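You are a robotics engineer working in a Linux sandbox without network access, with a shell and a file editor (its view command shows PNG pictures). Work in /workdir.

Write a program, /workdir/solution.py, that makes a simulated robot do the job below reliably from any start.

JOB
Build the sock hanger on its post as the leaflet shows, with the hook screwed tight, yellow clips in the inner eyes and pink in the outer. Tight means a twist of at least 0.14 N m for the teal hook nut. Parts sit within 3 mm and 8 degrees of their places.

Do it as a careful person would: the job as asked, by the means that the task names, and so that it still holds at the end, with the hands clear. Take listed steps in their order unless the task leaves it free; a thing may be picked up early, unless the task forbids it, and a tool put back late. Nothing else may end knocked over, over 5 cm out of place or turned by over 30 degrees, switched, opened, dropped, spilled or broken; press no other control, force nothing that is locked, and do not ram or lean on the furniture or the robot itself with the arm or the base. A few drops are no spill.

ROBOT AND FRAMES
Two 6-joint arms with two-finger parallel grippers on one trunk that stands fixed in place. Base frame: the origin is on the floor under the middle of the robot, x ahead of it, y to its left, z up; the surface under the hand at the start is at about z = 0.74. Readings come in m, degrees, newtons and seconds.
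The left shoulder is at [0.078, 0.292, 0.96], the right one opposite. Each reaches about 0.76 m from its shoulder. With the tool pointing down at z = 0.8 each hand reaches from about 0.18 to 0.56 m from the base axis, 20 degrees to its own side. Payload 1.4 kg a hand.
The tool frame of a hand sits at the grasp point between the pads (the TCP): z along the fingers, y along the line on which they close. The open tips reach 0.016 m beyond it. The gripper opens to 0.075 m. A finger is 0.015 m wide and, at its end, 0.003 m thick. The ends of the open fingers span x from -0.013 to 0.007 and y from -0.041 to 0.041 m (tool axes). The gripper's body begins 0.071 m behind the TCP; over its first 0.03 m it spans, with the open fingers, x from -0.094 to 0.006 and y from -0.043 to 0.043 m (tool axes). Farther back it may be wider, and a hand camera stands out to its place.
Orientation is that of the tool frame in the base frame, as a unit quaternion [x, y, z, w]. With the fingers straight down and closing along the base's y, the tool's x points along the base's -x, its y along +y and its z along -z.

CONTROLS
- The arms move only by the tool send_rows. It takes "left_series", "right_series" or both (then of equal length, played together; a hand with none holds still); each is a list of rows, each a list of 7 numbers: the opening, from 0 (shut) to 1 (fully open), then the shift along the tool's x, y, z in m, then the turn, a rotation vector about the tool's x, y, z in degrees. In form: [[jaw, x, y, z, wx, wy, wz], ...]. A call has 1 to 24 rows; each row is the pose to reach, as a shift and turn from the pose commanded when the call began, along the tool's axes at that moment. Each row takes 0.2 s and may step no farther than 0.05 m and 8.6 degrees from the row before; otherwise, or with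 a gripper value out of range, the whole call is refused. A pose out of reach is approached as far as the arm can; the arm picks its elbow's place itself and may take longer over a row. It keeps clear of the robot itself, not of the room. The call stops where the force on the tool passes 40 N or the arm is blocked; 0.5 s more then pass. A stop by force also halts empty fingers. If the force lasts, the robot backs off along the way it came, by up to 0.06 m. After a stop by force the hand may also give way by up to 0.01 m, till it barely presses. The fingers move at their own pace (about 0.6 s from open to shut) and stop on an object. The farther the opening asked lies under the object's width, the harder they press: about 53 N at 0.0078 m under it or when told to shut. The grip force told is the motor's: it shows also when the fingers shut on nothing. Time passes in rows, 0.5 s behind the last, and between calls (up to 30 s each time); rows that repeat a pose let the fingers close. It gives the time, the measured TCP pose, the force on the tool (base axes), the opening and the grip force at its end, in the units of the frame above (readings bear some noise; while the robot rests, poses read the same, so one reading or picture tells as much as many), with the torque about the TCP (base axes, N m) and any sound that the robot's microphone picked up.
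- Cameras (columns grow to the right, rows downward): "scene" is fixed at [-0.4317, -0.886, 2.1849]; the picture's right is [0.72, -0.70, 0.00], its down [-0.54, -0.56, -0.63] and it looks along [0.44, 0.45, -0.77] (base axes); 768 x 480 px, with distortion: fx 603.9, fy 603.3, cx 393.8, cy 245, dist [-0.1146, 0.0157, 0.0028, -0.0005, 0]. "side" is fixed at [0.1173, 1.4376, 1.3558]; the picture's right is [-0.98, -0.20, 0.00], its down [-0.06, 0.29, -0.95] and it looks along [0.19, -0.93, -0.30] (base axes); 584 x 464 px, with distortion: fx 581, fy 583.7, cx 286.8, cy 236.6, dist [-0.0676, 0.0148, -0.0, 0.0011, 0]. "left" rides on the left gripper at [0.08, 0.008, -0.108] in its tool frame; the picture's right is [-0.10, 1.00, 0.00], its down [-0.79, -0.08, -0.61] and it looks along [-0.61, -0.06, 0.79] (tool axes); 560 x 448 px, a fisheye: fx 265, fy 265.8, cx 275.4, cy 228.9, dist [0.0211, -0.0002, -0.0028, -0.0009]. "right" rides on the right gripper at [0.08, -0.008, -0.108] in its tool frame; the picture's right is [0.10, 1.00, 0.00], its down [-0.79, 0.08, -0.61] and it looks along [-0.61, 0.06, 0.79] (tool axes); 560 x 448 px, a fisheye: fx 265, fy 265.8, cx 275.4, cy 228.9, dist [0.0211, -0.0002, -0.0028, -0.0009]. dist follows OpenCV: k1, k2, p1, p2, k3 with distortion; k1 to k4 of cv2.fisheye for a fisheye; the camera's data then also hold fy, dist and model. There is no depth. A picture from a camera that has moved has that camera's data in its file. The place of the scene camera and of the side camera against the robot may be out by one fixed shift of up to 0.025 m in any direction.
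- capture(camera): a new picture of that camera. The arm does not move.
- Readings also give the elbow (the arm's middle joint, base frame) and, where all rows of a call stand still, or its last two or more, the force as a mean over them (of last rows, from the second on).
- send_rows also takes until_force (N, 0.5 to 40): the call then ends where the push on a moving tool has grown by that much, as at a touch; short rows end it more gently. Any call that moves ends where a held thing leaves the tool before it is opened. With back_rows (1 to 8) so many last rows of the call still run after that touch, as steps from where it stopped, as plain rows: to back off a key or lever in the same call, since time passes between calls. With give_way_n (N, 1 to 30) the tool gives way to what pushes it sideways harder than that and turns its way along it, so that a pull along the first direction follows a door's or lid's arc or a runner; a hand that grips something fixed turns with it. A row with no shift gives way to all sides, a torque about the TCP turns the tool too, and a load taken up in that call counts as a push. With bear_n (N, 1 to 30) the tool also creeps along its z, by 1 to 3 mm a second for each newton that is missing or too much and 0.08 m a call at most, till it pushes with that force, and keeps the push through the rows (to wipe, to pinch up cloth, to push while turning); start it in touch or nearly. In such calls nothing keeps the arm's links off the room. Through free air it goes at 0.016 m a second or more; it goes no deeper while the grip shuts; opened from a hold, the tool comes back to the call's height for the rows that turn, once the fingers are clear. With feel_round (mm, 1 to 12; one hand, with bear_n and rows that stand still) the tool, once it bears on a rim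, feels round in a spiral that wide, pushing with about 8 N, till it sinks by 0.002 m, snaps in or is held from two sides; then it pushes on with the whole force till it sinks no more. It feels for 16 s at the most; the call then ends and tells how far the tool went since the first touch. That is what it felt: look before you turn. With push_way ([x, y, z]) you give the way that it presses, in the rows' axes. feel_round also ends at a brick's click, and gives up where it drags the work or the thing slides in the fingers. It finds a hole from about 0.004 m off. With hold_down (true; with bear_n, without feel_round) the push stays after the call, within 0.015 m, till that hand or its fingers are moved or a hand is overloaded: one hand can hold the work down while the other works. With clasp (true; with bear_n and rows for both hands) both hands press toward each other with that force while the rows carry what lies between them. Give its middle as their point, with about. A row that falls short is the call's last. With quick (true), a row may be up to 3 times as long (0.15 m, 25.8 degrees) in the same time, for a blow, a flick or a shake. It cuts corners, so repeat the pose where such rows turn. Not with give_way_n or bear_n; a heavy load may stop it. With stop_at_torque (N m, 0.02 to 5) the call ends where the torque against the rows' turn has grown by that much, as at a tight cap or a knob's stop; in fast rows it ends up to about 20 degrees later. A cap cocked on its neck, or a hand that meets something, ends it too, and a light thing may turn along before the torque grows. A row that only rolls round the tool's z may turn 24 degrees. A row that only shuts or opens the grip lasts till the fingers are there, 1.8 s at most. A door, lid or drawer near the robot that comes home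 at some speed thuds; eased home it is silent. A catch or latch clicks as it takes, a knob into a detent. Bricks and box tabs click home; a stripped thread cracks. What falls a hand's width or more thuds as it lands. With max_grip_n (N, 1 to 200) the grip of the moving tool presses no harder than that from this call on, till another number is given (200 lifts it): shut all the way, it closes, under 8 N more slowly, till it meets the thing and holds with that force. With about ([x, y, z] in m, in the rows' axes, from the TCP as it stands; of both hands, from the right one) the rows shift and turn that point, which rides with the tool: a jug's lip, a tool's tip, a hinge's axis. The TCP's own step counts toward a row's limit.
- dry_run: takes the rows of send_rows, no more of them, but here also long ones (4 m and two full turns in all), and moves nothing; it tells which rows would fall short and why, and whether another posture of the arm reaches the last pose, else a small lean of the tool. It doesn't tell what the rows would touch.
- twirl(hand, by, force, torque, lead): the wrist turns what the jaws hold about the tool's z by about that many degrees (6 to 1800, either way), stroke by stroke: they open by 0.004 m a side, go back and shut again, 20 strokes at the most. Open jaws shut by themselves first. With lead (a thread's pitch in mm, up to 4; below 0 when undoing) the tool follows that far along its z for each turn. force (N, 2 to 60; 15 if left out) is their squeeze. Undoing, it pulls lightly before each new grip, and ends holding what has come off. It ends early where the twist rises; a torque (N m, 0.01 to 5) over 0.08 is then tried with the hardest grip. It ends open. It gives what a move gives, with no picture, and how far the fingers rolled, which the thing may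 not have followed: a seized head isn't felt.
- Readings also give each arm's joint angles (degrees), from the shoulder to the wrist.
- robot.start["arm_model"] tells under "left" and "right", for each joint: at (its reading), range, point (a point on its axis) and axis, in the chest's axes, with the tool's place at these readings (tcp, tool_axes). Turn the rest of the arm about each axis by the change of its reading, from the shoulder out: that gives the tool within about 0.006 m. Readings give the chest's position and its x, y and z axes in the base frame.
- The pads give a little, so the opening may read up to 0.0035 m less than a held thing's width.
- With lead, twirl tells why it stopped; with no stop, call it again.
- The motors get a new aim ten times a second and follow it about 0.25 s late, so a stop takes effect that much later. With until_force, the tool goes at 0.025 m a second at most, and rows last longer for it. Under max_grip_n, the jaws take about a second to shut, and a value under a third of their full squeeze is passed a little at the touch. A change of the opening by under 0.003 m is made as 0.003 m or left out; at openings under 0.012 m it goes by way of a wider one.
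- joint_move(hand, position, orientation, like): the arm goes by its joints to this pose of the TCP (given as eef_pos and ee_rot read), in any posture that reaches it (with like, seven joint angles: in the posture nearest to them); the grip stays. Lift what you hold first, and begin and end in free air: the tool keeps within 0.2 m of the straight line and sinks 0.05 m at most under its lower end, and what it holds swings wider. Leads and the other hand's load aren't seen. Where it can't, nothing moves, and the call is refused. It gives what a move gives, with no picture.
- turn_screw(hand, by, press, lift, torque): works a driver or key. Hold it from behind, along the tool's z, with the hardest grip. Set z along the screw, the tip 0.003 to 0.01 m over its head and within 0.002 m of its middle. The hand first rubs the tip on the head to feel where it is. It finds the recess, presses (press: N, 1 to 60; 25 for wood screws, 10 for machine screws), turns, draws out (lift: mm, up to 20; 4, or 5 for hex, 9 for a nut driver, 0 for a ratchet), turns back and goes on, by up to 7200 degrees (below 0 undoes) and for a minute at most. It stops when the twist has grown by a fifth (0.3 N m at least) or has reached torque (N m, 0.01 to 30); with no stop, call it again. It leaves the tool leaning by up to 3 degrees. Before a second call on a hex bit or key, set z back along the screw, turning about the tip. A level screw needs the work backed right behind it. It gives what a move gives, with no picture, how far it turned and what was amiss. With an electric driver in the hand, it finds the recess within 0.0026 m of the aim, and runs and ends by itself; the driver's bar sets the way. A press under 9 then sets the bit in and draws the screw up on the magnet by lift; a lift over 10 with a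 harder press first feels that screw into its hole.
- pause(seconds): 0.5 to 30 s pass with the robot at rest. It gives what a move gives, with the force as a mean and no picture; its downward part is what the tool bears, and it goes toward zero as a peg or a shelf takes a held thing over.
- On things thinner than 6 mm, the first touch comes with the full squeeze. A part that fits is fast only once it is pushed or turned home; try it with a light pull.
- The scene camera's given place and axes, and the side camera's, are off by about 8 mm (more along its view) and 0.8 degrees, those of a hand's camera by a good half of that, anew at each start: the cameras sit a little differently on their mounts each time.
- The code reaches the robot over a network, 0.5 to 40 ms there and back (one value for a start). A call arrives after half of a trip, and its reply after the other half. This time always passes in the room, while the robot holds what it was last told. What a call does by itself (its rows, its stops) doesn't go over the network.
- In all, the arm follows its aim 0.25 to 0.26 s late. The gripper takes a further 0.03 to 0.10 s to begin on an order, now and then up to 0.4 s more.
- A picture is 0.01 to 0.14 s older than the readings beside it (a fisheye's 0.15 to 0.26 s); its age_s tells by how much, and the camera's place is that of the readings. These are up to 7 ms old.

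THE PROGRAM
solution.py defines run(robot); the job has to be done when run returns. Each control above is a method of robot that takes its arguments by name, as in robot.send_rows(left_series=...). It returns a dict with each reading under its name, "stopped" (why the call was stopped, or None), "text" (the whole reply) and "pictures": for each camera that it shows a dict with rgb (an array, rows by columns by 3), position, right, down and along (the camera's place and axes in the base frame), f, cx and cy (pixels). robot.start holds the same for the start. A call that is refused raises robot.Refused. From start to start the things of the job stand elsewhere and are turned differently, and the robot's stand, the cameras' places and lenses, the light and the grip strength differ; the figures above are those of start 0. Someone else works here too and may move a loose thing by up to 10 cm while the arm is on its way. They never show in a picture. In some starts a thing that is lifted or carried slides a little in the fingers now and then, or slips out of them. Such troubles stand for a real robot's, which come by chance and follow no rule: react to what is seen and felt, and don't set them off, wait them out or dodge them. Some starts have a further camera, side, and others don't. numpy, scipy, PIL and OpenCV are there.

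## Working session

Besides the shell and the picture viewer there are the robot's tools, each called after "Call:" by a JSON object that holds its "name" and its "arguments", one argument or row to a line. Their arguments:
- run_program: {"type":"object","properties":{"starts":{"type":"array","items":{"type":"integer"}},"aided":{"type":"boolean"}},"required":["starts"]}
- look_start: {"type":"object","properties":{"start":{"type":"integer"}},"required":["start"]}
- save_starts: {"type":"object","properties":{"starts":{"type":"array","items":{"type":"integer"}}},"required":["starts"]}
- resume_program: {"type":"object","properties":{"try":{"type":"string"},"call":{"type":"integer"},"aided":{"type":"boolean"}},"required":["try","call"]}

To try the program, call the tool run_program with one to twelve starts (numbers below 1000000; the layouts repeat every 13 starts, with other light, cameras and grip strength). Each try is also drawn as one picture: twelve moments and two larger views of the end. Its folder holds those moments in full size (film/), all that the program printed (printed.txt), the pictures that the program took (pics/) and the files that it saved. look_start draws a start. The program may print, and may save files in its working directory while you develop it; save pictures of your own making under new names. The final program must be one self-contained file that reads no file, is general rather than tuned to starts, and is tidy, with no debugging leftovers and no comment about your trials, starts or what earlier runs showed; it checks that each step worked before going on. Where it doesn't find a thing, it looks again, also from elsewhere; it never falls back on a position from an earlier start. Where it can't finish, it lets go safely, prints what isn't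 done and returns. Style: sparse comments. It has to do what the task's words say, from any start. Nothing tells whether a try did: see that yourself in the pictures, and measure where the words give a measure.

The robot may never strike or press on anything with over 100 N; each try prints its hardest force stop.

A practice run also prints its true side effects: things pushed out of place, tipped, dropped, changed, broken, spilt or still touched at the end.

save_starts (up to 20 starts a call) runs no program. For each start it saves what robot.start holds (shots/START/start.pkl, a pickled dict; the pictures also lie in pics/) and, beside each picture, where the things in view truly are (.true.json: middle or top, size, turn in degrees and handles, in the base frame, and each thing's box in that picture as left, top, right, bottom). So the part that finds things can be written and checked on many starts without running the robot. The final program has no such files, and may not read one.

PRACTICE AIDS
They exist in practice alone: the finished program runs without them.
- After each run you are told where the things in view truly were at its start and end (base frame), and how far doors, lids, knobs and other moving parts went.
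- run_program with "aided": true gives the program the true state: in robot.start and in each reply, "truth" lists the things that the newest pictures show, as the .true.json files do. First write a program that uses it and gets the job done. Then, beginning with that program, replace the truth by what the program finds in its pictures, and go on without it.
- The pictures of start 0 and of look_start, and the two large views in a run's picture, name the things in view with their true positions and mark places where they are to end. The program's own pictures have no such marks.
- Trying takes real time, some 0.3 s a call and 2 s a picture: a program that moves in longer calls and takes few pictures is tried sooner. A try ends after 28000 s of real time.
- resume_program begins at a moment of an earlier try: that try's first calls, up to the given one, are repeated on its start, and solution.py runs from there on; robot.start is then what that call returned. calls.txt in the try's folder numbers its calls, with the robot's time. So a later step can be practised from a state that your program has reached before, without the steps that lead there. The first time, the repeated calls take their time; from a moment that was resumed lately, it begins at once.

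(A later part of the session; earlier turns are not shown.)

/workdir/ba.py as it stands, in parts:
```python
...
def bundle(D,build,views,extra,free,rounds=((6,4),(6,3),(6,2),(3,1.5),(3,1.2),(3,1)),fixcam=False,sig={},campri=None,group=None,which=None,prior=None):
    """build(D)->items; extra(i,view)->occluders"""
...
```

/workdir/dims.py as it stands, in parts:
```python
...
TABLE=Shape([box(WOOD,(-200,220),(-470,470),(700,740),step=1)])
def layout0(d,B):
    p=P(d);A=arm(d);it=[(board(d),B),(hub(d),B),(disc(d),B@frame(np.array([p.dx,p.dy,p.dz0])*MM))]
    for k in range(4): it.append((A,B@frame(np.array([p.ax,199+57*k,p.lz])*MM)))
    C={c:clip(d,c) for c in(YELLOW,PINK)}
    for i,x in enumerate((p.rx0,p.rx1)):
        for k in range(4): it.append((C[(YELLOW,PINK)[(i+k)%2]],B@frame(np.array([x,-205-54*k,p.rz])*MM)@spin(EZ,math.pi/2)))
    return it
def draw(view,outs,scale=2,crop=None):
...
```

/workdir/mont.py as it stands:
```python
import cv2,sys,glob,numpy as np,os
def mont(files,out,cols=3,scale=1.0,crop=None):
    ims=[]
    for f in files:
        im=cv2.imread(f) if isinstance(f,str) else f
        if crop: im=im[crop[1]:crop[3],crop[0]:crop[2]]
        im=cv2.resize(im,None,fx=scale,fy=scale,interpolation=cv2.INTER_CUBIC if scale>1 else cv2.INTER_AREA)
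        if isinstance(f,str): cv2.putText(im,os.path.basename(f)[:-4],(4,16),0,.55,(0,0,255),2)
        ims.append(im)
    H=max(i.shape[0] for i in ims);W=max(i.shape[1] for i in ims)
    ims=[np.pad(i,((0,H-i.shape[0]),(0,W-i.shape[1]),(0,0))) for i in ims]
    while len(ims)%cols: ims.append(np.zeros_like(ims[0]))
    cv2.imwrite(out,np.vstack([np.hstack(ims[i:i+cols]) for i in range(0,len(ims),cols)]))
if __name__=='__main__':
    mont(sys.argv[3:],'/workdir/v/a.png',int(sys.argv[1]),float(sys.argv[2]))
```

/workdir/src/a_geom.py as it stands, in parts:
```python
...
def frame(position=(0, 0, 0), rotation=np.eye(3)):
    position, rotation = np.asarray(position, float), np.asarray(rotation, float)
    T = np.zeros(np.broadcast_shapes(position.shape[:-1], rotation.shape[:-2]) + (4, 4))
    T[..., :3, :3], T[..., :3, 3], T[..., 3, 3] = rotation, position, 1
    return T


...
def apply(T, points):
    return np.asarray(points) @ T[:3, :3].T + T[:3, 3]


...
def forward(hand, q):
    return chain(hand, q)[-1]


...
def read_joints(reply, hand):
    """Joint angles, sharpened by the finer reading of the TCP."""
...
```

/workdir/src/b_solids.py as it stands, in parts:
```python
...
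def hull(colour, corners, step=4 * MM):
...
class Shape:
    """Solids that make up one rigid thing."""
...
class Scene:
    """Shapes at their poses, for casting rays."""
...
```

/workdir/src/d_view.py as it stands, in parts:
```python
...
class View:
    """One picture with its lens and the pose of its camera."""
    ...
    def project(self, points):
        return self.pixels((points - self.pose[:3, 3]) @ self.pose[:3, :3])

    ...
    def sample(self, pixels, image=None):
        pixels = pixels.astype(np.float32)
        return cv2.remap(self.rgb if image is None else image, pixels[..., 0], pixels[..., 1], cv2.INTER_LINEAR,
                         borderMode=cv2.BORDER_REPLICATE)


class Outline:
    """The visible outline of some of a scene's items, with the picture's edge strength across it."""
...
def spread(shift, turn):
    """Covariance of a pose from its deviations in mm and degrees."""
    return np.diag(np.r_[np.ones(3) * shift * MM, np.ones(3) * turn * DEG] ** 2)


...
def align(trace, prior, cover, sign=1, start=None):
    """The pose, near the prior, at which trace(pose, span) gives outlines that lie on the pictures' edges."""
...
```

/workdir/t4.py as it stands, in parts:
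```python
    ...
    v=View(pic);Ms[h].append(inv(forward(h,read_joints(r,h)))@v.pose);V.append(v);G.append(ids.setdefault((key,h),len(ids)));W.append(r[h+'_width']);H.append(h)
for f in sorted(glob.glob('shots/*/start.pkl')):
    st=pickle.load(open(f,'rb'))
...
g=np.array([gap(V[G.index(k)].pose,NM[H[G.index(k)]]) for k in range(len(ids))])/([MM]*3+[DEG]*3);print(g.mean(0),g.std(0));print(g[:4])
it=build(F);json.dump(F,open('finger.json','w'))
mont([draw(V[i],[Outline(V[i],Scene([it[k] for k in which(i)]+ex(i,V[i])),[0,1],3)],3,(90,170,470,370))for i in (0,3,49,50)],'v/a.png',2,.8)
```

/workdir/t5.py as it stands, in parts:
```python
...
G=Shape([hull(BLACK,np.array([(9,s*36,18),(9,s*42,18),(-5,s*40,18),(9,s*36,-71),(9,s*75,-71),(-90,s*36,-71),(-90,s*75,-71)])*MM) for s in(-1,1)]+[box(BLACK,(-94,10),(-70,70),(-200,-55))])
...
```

View /workdir/v/a.png

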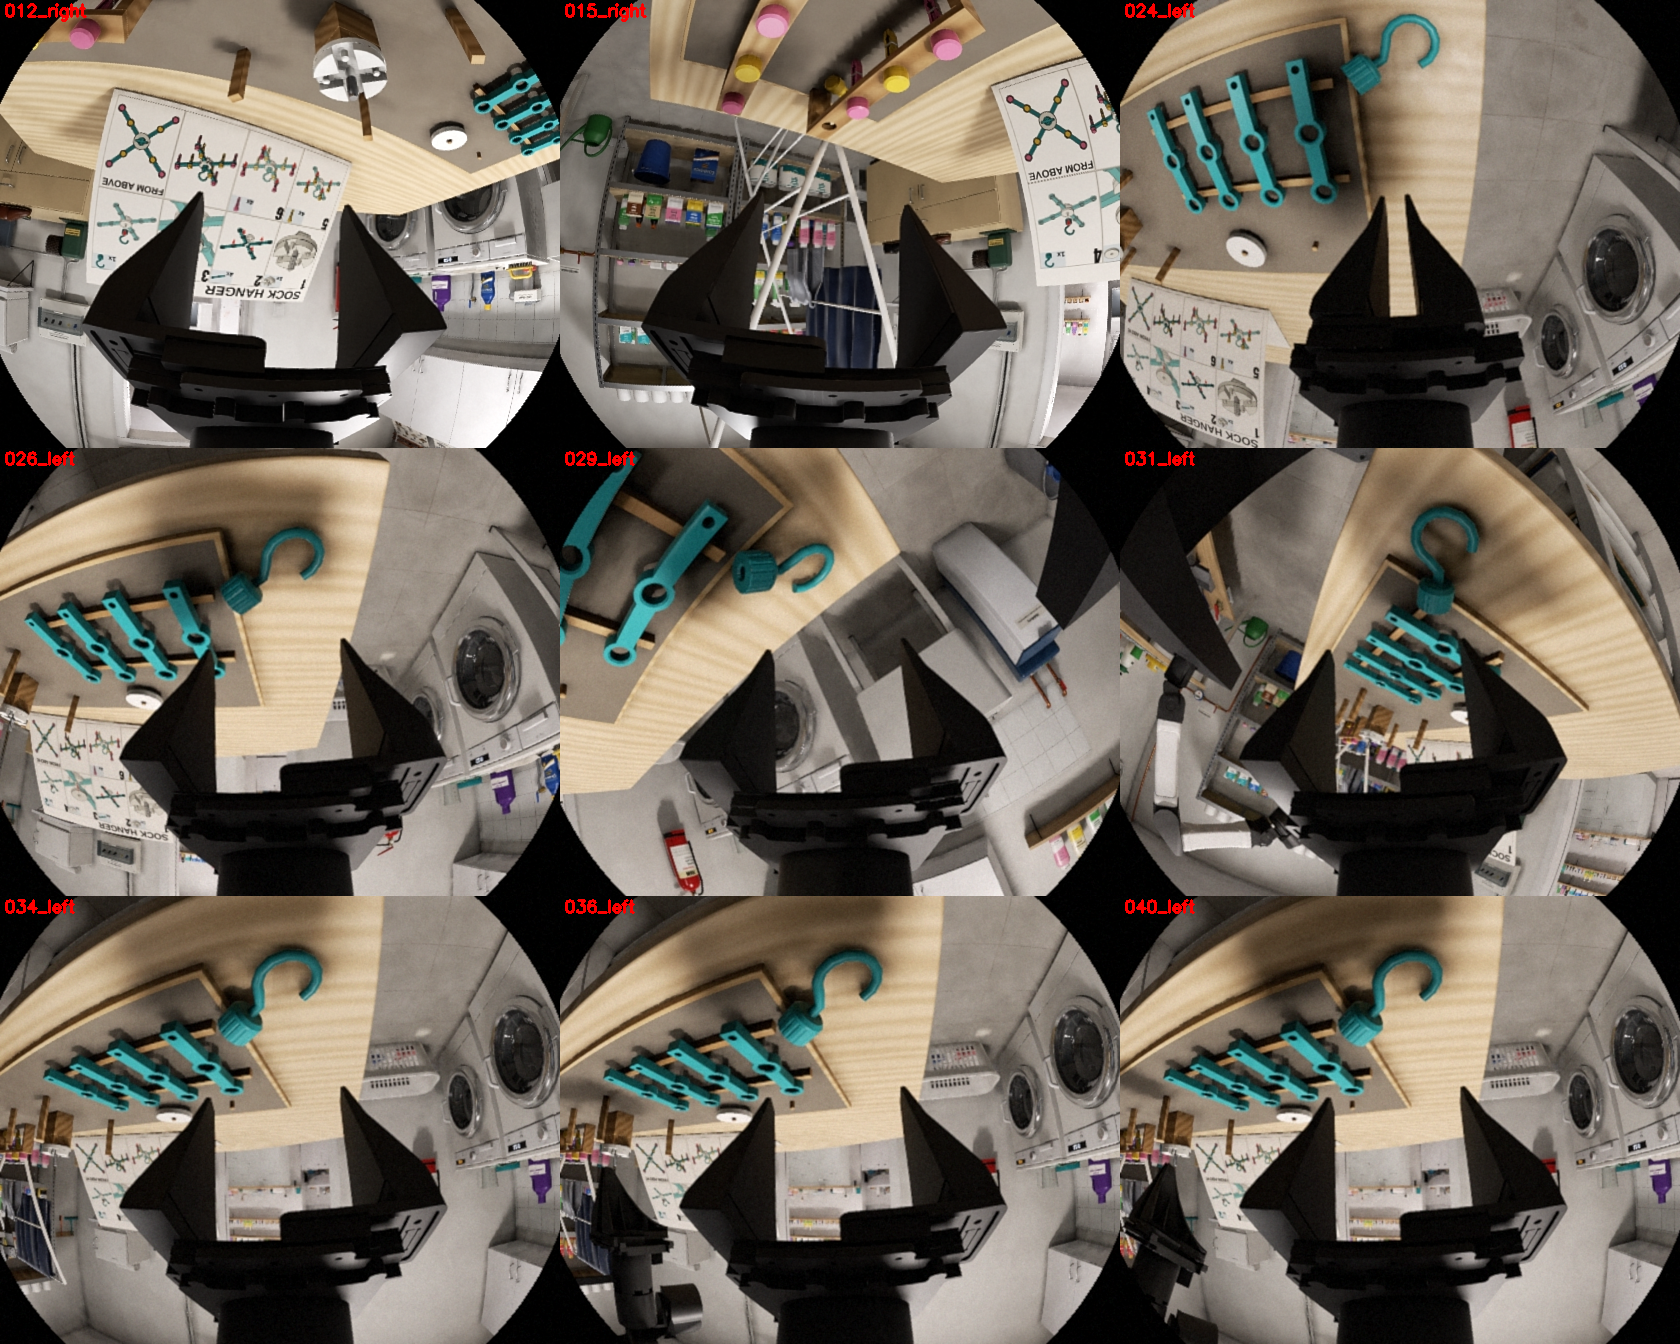

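```bash
cd /workdir; python3 - <<'E'
import pickle,glob,cv2,numpy as np
from mont import mont
ims=[]
for s in (4,6,9):
    L=pickle.load(open(f'runs/006_start{s}/log.pkl','rb'))
    print(s,[(l['h'][0],l['tag'],list(l['pics'])) for l in L])
    for l in L:
        if l['tag']=='side' and l['h']=='right': ims.append(l['pics']['left']['rgb'][...,::-1].copy())
mont(ims,'v/a.png',3,1)
E
```

```text
4 [('r', '', []), ('r', 'jaw', ['right']), ('r', 'jaw', ['right']), ('r', 'jaw', ['right']), ('r', 'jaw', ['right']), ('r', 'leaflet', ['right']), ('r', 'leaflet', ['right']), ('l', 'jaw', ['left']), ('l', 'jaw', ['left']), ('l', 'jaw', ['left']), ('l', 'jaw', ['left']), ('l', 'nut', ['left']), ('l', 'nut', ['left']), ('l', 'side', ['left']), ('r', 'side', ['left', 'right']), ('r', 'side', ['left', 'right']), ('r', 'side', ['left', 'right'])]
6 [('r', '', []), ('r', 'jaw', ['right']), ('r', 'jaw', ['right']), ('r', 'jaw', ['right']), ('r', 'jaw', ['right']), ('r', 'leaflet', ['right']), ('r', 'leaflet', ['right']), ('l', 'jaw', ['left']), ('l', 'jaw', ['left']), ('l', 'jaw', ['left']), ('l', 'jaw', ['left']), ('l', 'nut', ['left']), ('l', 'nut', ['left']), ('l', 'nut', ['left']), ('l', 'side', ['left']), ('r', 'side', ['left', 'right']), ('r', 'side', ['left', 'right']), ('r', 'side', ['left', 'right'])]
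9 [('r', '', []), ('r', 'jaw', ['right']), ('r', 'jaw', ['right']), ('r', 'jaw', ['right']), ('r', 'jaw', ['right']), ('r', 'leaflet', ['right']), ('r', 'leaflet', ['right']), ('l', 'jaw', ['left']), ('l', 'jaw', ['left']), ('l', 'jaw', ['left']), ('l', 'jaw', ['left']), ('l', 'nut', ['left']), ('l', 'nut', ['left']), ('l', 'nut', ['left']), ('l', 'side', ['left']), ('r', 'side', ['left', 'right']), ('r', 'side', ['left', 'right']), ('r', 'side', ['left', 'right'])]
```

View /workdir/v/a.png

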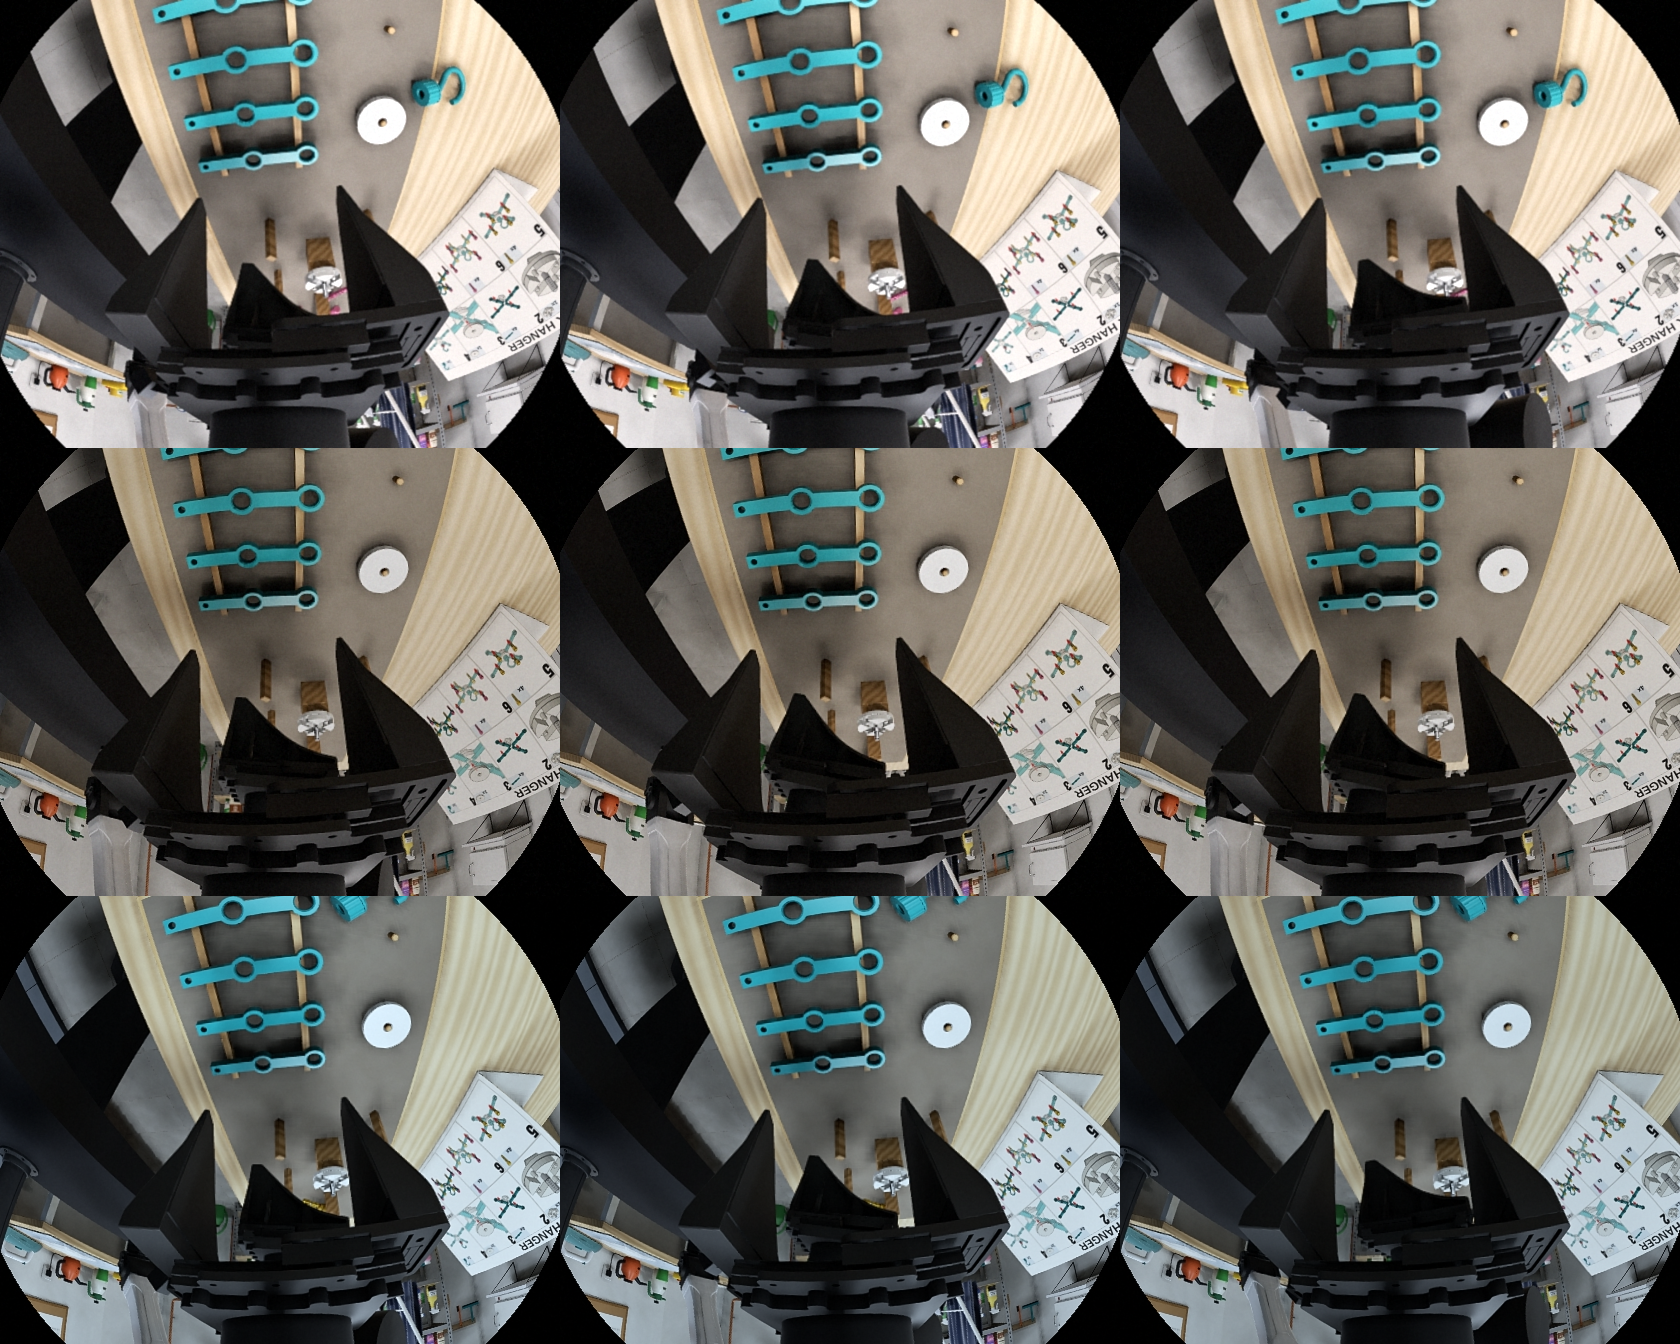

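```bash
cd /workdir; cat t5.py; cat > t7.py <<'E'
from ba import *
import pickle,glob
from mont import mont
np.set_printoptions(precision=2,suppress=True,linewidth=170)
F=json.load(open('finger.json'))
def finger(d,s):
    z=[d[f'z{k}'] for k in range(5)];f=[(z[0]-a)/(z[0]-z[4]) for a in z];xs=[-6,-17,-32,-60,-85]
    lev=[[(d['xb']+f[k]*(d['xc']-d['xb']),s*y,z[k]) for y in (d['g0']+f[k]*d['g'],d[f't{k}'])]+[(xs[k]+(d['x0']+6)*(1-f[k]),s*(d['g0']+f[k]*d['h']+y),z[k]) for y in (0,2)] for k in range(5)]
    return Shape([hull(BLACK,np.array(lev[k]+lev[k+1])*MM,.002) for k in range(4)])
F['g0']=0
NM={h:frame(np.array([79.8,7.9*s,-107.4])*MM,Rotation.from_euler('ZYZ',[-174.4*s,37.72,-90],degrees=True).as_matrix()) for h,s in(('left',1),('right',-1))}
if __name__=='__main__':
  V=[];G=[];W=[];H=[];ids={}
  def add(pic,r,h,key):
    v=View(pic);V.append(v);G.append(ids.setdefault((key,h),len(ids)));W.append(r[h+'_width']);H.append(h)
  for s in (1,4,5,6,9,12):
    for l in pickle.load(open(f'runs/006_start{s}/log.pkl','rb')):
        if l['tag']=='jaw': add(l['pics'][l['h']],l['r'],l['h'],s)
  print(np.array(W)*1000)
  def build(d):
    a,b=finger(d,1),finger(d,-1);return [x for w in W for x in ((a,frame([0,w/2,0])),(b,frame([0,-w/2,0])))]
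  which=lambda i:[2*i,2*i+1]
  BODY=Shape([box(BLACK,(-94,8),(-70,70),(-200,-57))]);ex=lambda i,v:[(BODY,np.eye(4))]
  it=build(F)
  for g in range(len(ids)):
    I=[i for i in range(len(V)) if G[i]==g]
    def trace(pose,span):
        for i in I: V[i].pose=pose
        return [Outline(V[i],Scene([it[k] for k in which(i)]+ex(i,V[i])),[0,1],span) for i in I]
    f=align(trace,NM[H[I[0]]],spread(3,.35),-1);trace(f.pose,3);print(f.share,gap(f.pose,NM[H[I[0]]])/([MM]*3+[DEG]*3))
  F=bundle(F,build,V,ex,[k for k in F if k not in('xb','z0','z4','x4','z2','g0','x0')],group=G,which=which,prior=[NM[h] for h in H],campri=spread(3,.35)*3,rounds=((6,3),(6,2),(3,1.5),(3,1.2),(3,1)))
  g=np.array([gap(V[G.index(k)].pose,NM[H[G.index(k)]]) for k in range(len(ids))])/([MM]*3+[DEG]*3);print(g.mean(0),g.std(0));print(g)
  it=build(F);json.dump(F,open('finger2.json','w'));pickle.dump({k:V[G.index(g)].pose for k,g in ids.items()},open('mounts.pkl','wb'))
  mont([draw(V[i],[Outline(V[i],Scene([it[k] for k in which(i)]+ex(i,V[i])),[0,1],3)],3,(90,170,470,370))for i in (0,2,3,5,12,15)],'v/a.png',2,.8)
E
time python3 t7.py
```

```text
from dims import *
import pickle
from scipy.optimize import least_squares
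np.set_printoptions(precision=2,suppress=True,linewidth=170)
G=Shape([hull(BLACK,np.array([(9,s*36,18),(9,s*42,18),(-5,s*40,18),(9,s*36,-71),(9,s*75,-71),(-90,s*36,-71),(-90,s*75,-71)])*MM) for s in(-1,1)]+[box(BLACK,(-94,10),(-70,70),(-200,-55))])
data={}
for s,B in ((7,(.475,-.26,0)),(10,(.425,-.26,0)),(0,(.425,-.16,0))):
    L=pickle.load(open(f'runs/005_start{s}/log.pkl' if s else 'runs/004_start0/log.pkl','rb'));B=frame(B);it=layout0(D,B)
    for l in L:
        h=l['h'];pic=l['pics'].get(h) if s else l['c']['pictures'][h]
        if pic is None: continue
        v=View(pic);q=read_joints(l['r'],h);T=forward(h,q);M=inv(T)@v.pose
        def trace(pose,span):
            v.pose=pose
            return [Outline(v,Scene(it+[(TABLE,B),(G,pose@inv(M))]),range(len(it)),span)]
        f=align(trace,v.pose.copy(),spread(7,2.5),-1)
        data.setdefault((s,h),[]).append(dict(q=q,cmd=inverse(h,l['cmd']),cam=f.pose,cover=f.cover,M=M,share=f.share,n=f.count,tag=l['tag']))
pickle.dump(data,open('cal.pkl','wb'))
for k,d in data.items(): print(k,np.array([x['share'] for x in d]))
[75.  52.9 30.  10.9 75.  52.9 30.  10.9 75.1 52.9 30.1 11.  75.1 52.9 30.1 11.  75.  53.1 30.  11.1 75.  53.1 30.  11.1 75.  52.9 30.  10.9 75.  52.9 30.  10.9 74.9
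 52.8 30.1 10.9 74.9 52.8 30.1 10.9 74.9 53.1 30.1 10.9 74.9 53.1 30.1 10.9]
0.6582491582491582 [-3.71  2.15  4.42  0.28  0.43  0.03]
0.6769759450171822 [ 1.4  -0.36 -5.89 -0.08  0.35 -0.19]
0.6777583187390543 [-4.31  2.72 -2.36  0.04  0.07  0.01]
0.6672443674176777 [-2.43  2.01 -1.72 -0.45 -0.19 -0.15]
0.6805555555555556 [-5.41  2.7  -1.23 -0.14 -0.09 -0.1 ]
0.6017094017094017 [ 2.96  1.49 -0.83 -0.37  0.42 -0.2 ]
0.6372881355932203 [ 2.46  3.58  2.32 -0.38  0.55 -0.29]
0.6113013698630136 [-4.83  3.58  4.22 -0.44  0.15 -0.32]
0.6262975778546713 [ 0.1  -3.44  0.64 -0.17  0.45  0.43]
0.6369747899159663 [ 4.86 -0.19 -0.44 -0.5   0.49  0.14]
0.6124161073825504 [ 3.76 -6.22 -2.86  0.18  0.19 -0.16]
0.6416382252559727 [-0.16  1.18  1.51 -0.28  0.38 -0.09]
rms 0.670 n 6319 of 7050 [-0.02  0.    0.    0.    0.    0.    0.    0.02  0.  ]
rms 0.606 n 7017 of 7135 [ 0.01  0.    0.    0.    0.    0.    0.   -0.01  0.  ]
rms 0.579 n 6981 of 7137 [ 0.02  0.    0.    0.    0.    0.    0.   -0.02  0.  ]
rms 0.550 n 6722 of 7079 [ 0.03  0.    0.    0.    0.    0.    0.   -0.03  0.  ]
rms 0.484 n 6401 of 7154 [ 0.03  0.    0.    0.    0.    0.    0.   -0.03  0.  ]
t0=3.13 t1=5.92 t2=13.89 t3=22.61 t4=25.43 g=1.52(0.6) h=0.18 z1=-2.83 z3=-47.44(0.4) xc=8.79
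[ 2.26  0.77  1.49 -0.21 -0.86 -0.09] [3.54 2.92 2.9  0.23 0.31 0.33]
[[-1.39  1.06  6.05 -0.02 -0.6  -0.31]
 [ 4.11  0.89 -4.33  0.24 -0.73  0.15]
 [-1.64  2.49 -0.63 -0.08 -1.1   0.  ]
 [ 0.81  2.29  0.07 -0.33 -1.6  -0.19]
 [-2.9   1.42  0.64 -0.54 -1.23 -0.47]
 [ 5.77  1.19  0.72 -0.38 -0.63 -0.44]
 [ 5.02  4.35  4.03 -0.27 -0.5   0.03]
 [-2.32  3.11  5.83 -0.45 -0.91 -0.64]
 [ 2.89 -4.09  2.24 -0.45 -0.71  0.36]
 [ 7.47  0.81  1.3  -0.25 -0.56  0.43]
 [ 6.83 -6.47 -1.46  0.06 -1.01 -0.14]
 [ 2.46  2.17  3.36 -0.01 -0.79  0.2 ]]
real	0m6.305s
user	0m8.005s
sys	0m0.223s
```

View /workdir/v/a.png

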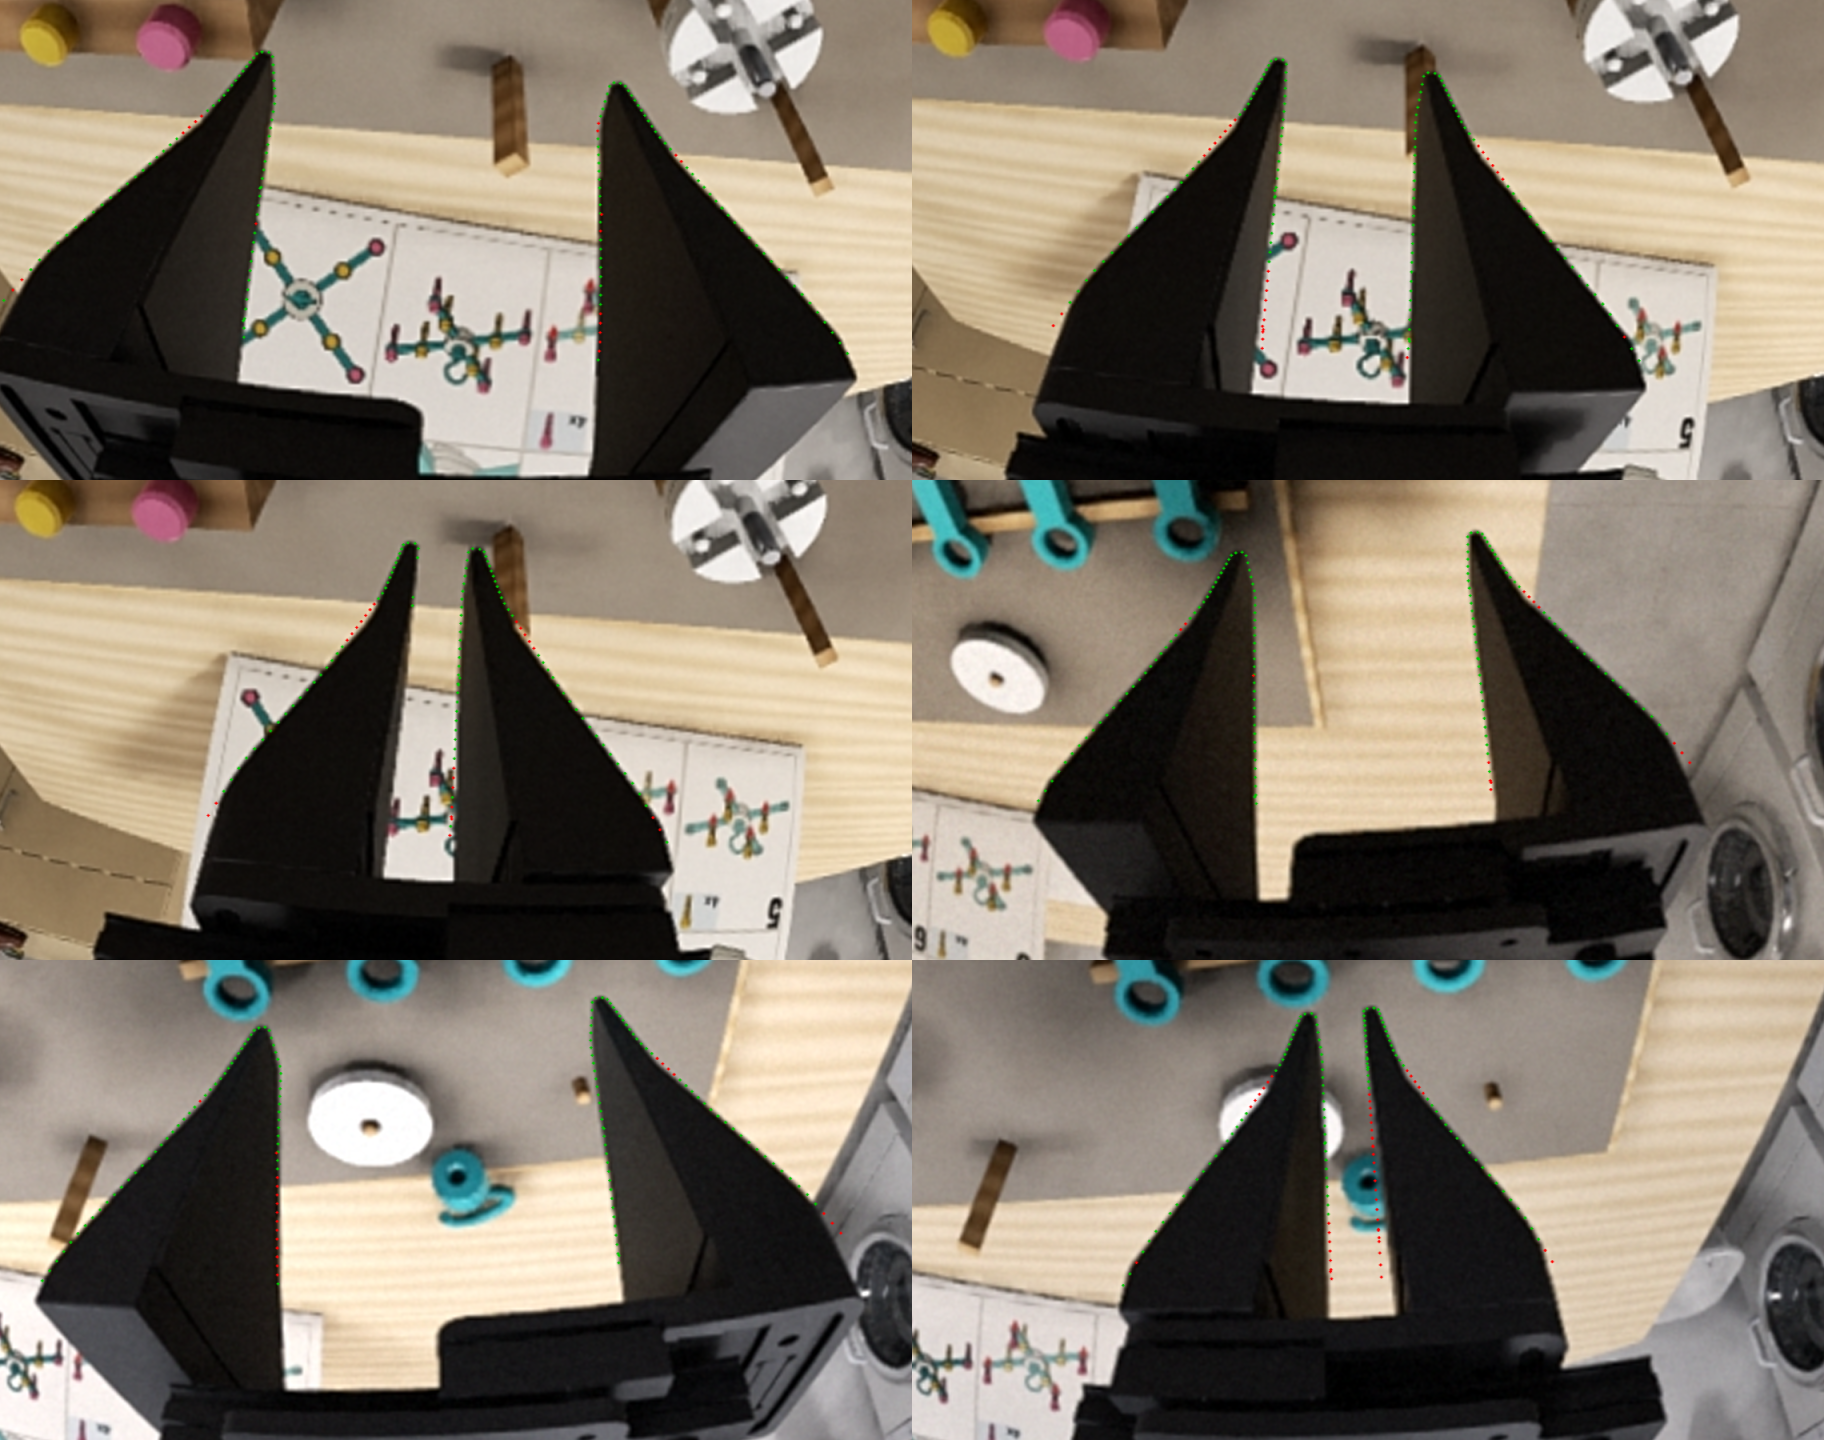

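```bash
cd /workdir; cat > t8.py <<'E'
from t7 import *
from t5h import *
MT=pickle.load(open('mounts.pkl','rb'));ims=[]
for s in (4,6,9):
    L=pickle.load(open(f'runs/006_start{s}/log.pkl','rb'));B=frame(HUB[s]);it=layout0(D,B)
    for l in L:
        if l['tag']=='side' and l['h']=='right':
            v={h:loc(l['pics'][h],l['r'],h,it,B) for h in HANDS}
            T=v['right'].pose@inv(MT[s,'right'])
            x,z=np.meshgrid(np.arange(-100,30,.25),np.arange(-80,30,.25))
            P=apply(T,np.stack([x,0*x,z],-1)*MM)
            im=v['left'].sample(v['left'].project(P))[...,::-1]
            im=(255*(im/255)**.6).astype(np.uint8).copy()
            for a in range(-100,30,10): cv2.line(im,((a+100)*4,0),((a+100)*4,440),(0,0,255) if a==0 else (200,120,0),1)
            for a in range(-80,30,10): cv2.line(im,(0,(a+80)*4),(520,(a+80)*4),(0,0,255) if a==0 else (200,120,0),1)
            ims.append(im);print(apply(inv(T),v['left'].pose[:3,3]))
mont(ims,'v/a.png',3,1)
E
cat > t5h.py <<'E'
from dims import *
HUB={0:(.425,-.16,0),4:(.425,-.16,0),1:(.525,-.26,0),8:(.525,-.26,0),2:(.525,-.21,0),3:(.525,-.16,0),12:(.525,-.16,0),5:(.475,-.31,0),6:(.425,-.26,0),10:(.425,-.26,0),7:(.475,-.26,0),9:(.475,-.16,0),11:(.475,-.16,0)}
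GG=Shape([hull(BLACK,np.array([(9,s*36,18),(9,s*42,18),(-5,s*40,18),(9,s*36,-71),(9,s*75,-71),(-90,s*36,-71),(-90,s*75,-71)])*MM) for s in(-1,1)]+[box(BLACK,(-94,10),(-70,70),(-200,-55))])
def loc(pic,r,h,it,B):
    v=View(pic);M=inv(forward(h,read_joints(r,h)))@v.pose
    def trace(pose,span):
        v.pose=pose
        return [Outline(v,Scene(it+[(TABLE,B),(GG,pose@inv(M))]),range(len(it)),span)]
    f=align(trace,v.pose.copy(),spread(7,2.5),-1);v.pose=f.pose;v.fit=f;v.M=M
    return v
E
python3 t8.py
```

```text
[-0.05  0.24 -0.13]
[-0.06  0.24 -0.13]
[-0.08  0.23 -0.13]
[-0.03  0.24 -0.14]
[-0.05  0.24 -0.14]
[-0.05  0.24 -0.14]
[-0.04  0.26 -0.14]
[-0.06  0.25 -0.15]
[-0.07  0.25 -0.13]
```

View /workdir/v/a.png

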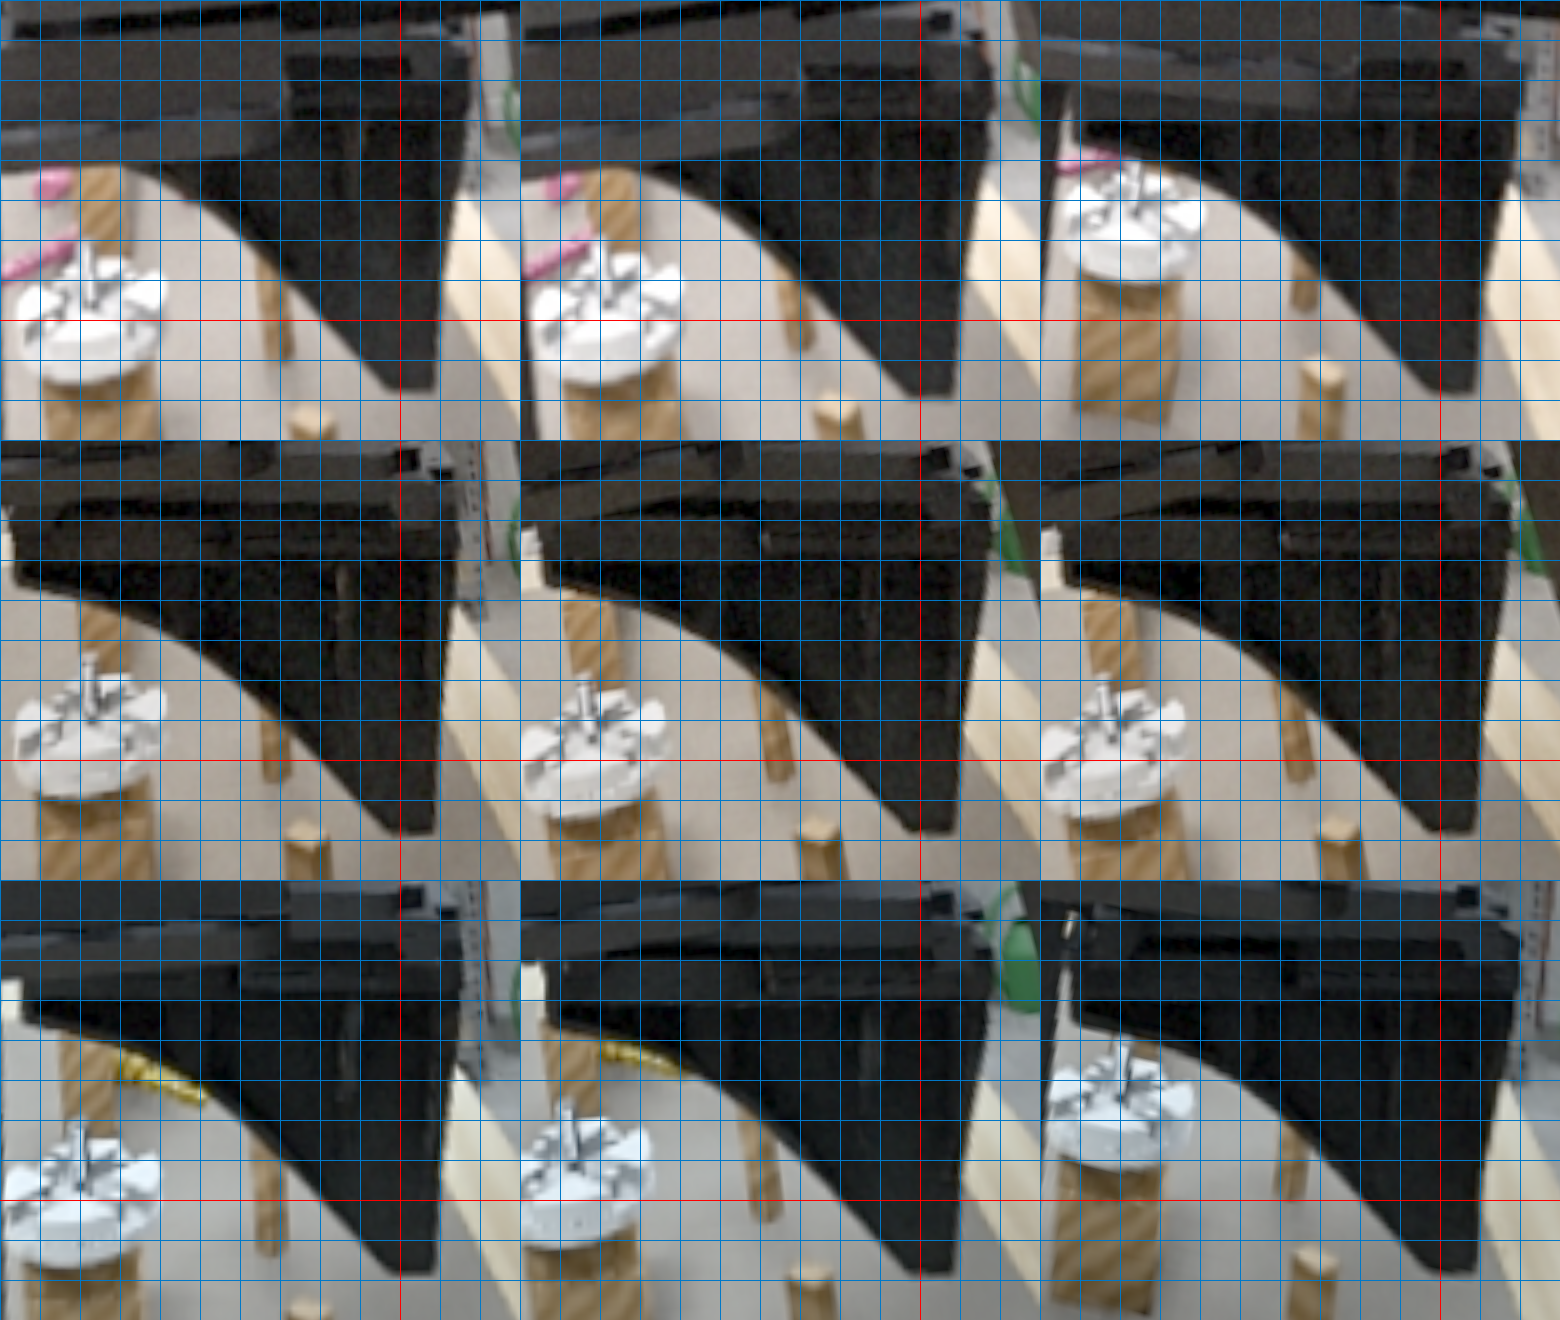

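```bash
cd /workdir; cat > t9.py <<'E'
from ba import *
import pickle,glob
from mont import mont
from t7 import NM
np.set_printoptions(precision=2,suppress=True,linewidth=170)
Z=[16,14.5,8,-3,-12,-24,-34,-44,-56];XF=[-5,-6.5,-13,-24,-34,-49,-67,-94,-94]
F=dict(xb=7,xc=9,g0=0,g=1,gx=0,ztip=16)
for k,z in enumerate(Z): F[f't{k}']=float(np.interp(-z,[-16,3,27,47,58],[3,5.5,13.9,22.4,25.4]));F[f'h{k}']=0
F['t0']=2
def finger(d,s):
    lev=[]
    for k,z in enumerate(Z):
        f=(16-z)/72;xb=d['xb']+f*(d['xc']-d['xb']);z=d['ztip'] if k==0 else z
        lev.append([(xb,s*y,z) for y in (d['g0']+f*d['g'],d[f't{k}'])]+[(XF[k],s*(d['g0']+d[f'h{k}']+y),z) for y in (0,2)])
    return Shape([hull(BLACK,np.array(lev[k]+lev[k+1])*MM,.002) for k in range(len(Z)-1)])
if __name__=='__main__':
  V=[];G=[];W=[];H=[];ids={}
  def add(pic,r,h,key):
    v=View(pic);V.append(v);G.append(ids.setdefault((key,h),len(ids)));W.append(round(r[h+'_width'],4));H.append(h)
  for s in (1,4,5,6,9,12):
    for l in pickle.load(open(f'runs/006_start{s}/log.pkl','rb')):
        if l['tag']=='jaw': add(l['pics'][l['h']],l['r'],l['h'],s)
  for f in sorted(glob.glob('shots/*/start.pkl')):
    st=pickle.load(open(f,'rb'))
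    for h in HANDS: add(st['pictures'][h],st,h,int(f.split('/')[1]))
  ws=sorted(set(W))
  def build(d):
    a,b=finger(d,1),finger(d,-1);return [x for w in ws for x in ((a,frame([0,w/2,0])),(b,frame([0,-w/2,0])))]
  which=lambda i:[2*ws.index(W[i])+k for k in(0,1)]
  BODY=Shape([box(BLACK,(-94,8),(-70,70),(-200,-55))]);ex=lambda i,v:[(BODY,np.eye(4))]
  it=build(F)
  for g in range(len(ids)):
    I=[i for i in range(len(V)) if G[i]==g]
    def trace(pose,span):
        for i in I: V[i].pose=pose
        return [Outline(V[i],Scene([it[k] for k in which(i)]+ex(i,V[i])),[0,1],span) for i in I]
    f=align(trace,NM[H[I[0]]],spread(3,.35),-1);trace(f.pose,3)
  F=bundle(F,build,V,ex,[k for k in F if k not in('g','gx')],group=G,which=which,prior=[NM[h] for h in H],campri=spread(3,.35),sig=dict(xb=.5,ztip=.5),rounds=((6,3),(6,2),(3,1.5),(3,1.2),(3,1),(3,1),(3,1),(3,1)))
  g=np.array([gap(V[G.index(k)].pose,NM[H[G.index(k)]]) for k in range(len(ids))])/([MM]*3+[DEG]*3);print(g.mean(0),g.std(0));print(g[:12])
  it=build(F);json.dump(F,open('finger2.json','w'));pickle.dump({k:V[G.index(g)].pose for k,g in ids.items()},open('mounts.pkl','wb'))
  mont([draw(V[i],[Outline(V[i],Scene([it[k] for k in which(i)]+ex(i,V[i])),[0,1],3)],3,(90,170,470,370))for i in (0,3,12,15)],'v/a.png',2,.7)
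E
time python3 t9.py
```

```text
rms 0.497 n 13936 of 14106 [-0.01  0.    0.    0.    0.    0.    0.    0.01  0.  ]
rms 0.356 n 13683 of 13927 [-0.  0.  0.  0.  0.  0.  0.  0.  0.]
rms 0.294 n 13379 of 13710 [-0.  0.  0.  0.  0.  0.  0.  0.  0.]
rms 0.259 n 13128 of 13523 [ 0.  0.  0.  0.  0.  0.  0. -0.  0.]
rms 0.246 n 13096 of 13468 [ 0.  0.  0.  0.  0.  0.  0. -0.  0.]
rms 0.246 n 13236 of 13577 [ 0.  0.  0.  0.  0.  0.  0. -0.  0.]
rms 0.241 n 13394 of 13741 [-0.  0.  0.  0.  0.  0.  0.  0.  0.]
rms 0.239 n 13217 of 13558 [ 0.  0.  0.  0.  0.  0.  0. -0.  0.]
xb=3.43 xc=3.49 g0=0.11 ztip=14.52 t0=2.64(2.8) h0=-0.06 t1=2.71 h1=-0.12 t2=3.93 h2=-0.16 t3=5.87 h3=0.28 t4=7.43 h4=1.27 t5=12.33 h5=3.00 t6=16.52 h6=-0.58 t7=20.74 h7=0.00(5.0) t8=25.29 h8=0.00(5.0)
[-3.61 -0.21 -0.37 -0.16 -0.03 -0.02] [3.21 2.6  3.69 0.21 0.26 0.27]
[[-7.21  1.26  3.89  0.03  0.33 -0.23]
 [-1.7   0.42 -6.6   0.16  0.12 -0.04]
 [-7.5   2.75 -2.89 -0.03 -0.19  0.12]
 [-5.08  1.94 -2.23 -0.38 -0.66 -0.35]
 [-8.87  1.72 -1.51 -0.47 -0.29 -0.35]
 [ 0.12  0.59 -1.31 -0.48  0.13 -0.7 ]
 [-0.67  4.59  1.68 -0.22  0.36  0.13]
 [-7.98  2.87  3.45 -0.49 -0.02 -0.77]
 [-2.88 -3.44  0.01 -0.33  0.18  0.66]
 [ 1.82  0.34 -0.96 -0.32  0.25  0.22]
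 [ 1.05 -5.76 -3.76  0.17 -0.13  0.18]
 [-3.42  1.52  1.34 -0.1   0.12 -0.1 ]]
real	0m21.943s
user	0m26.380s
sys	0m0.609s
```

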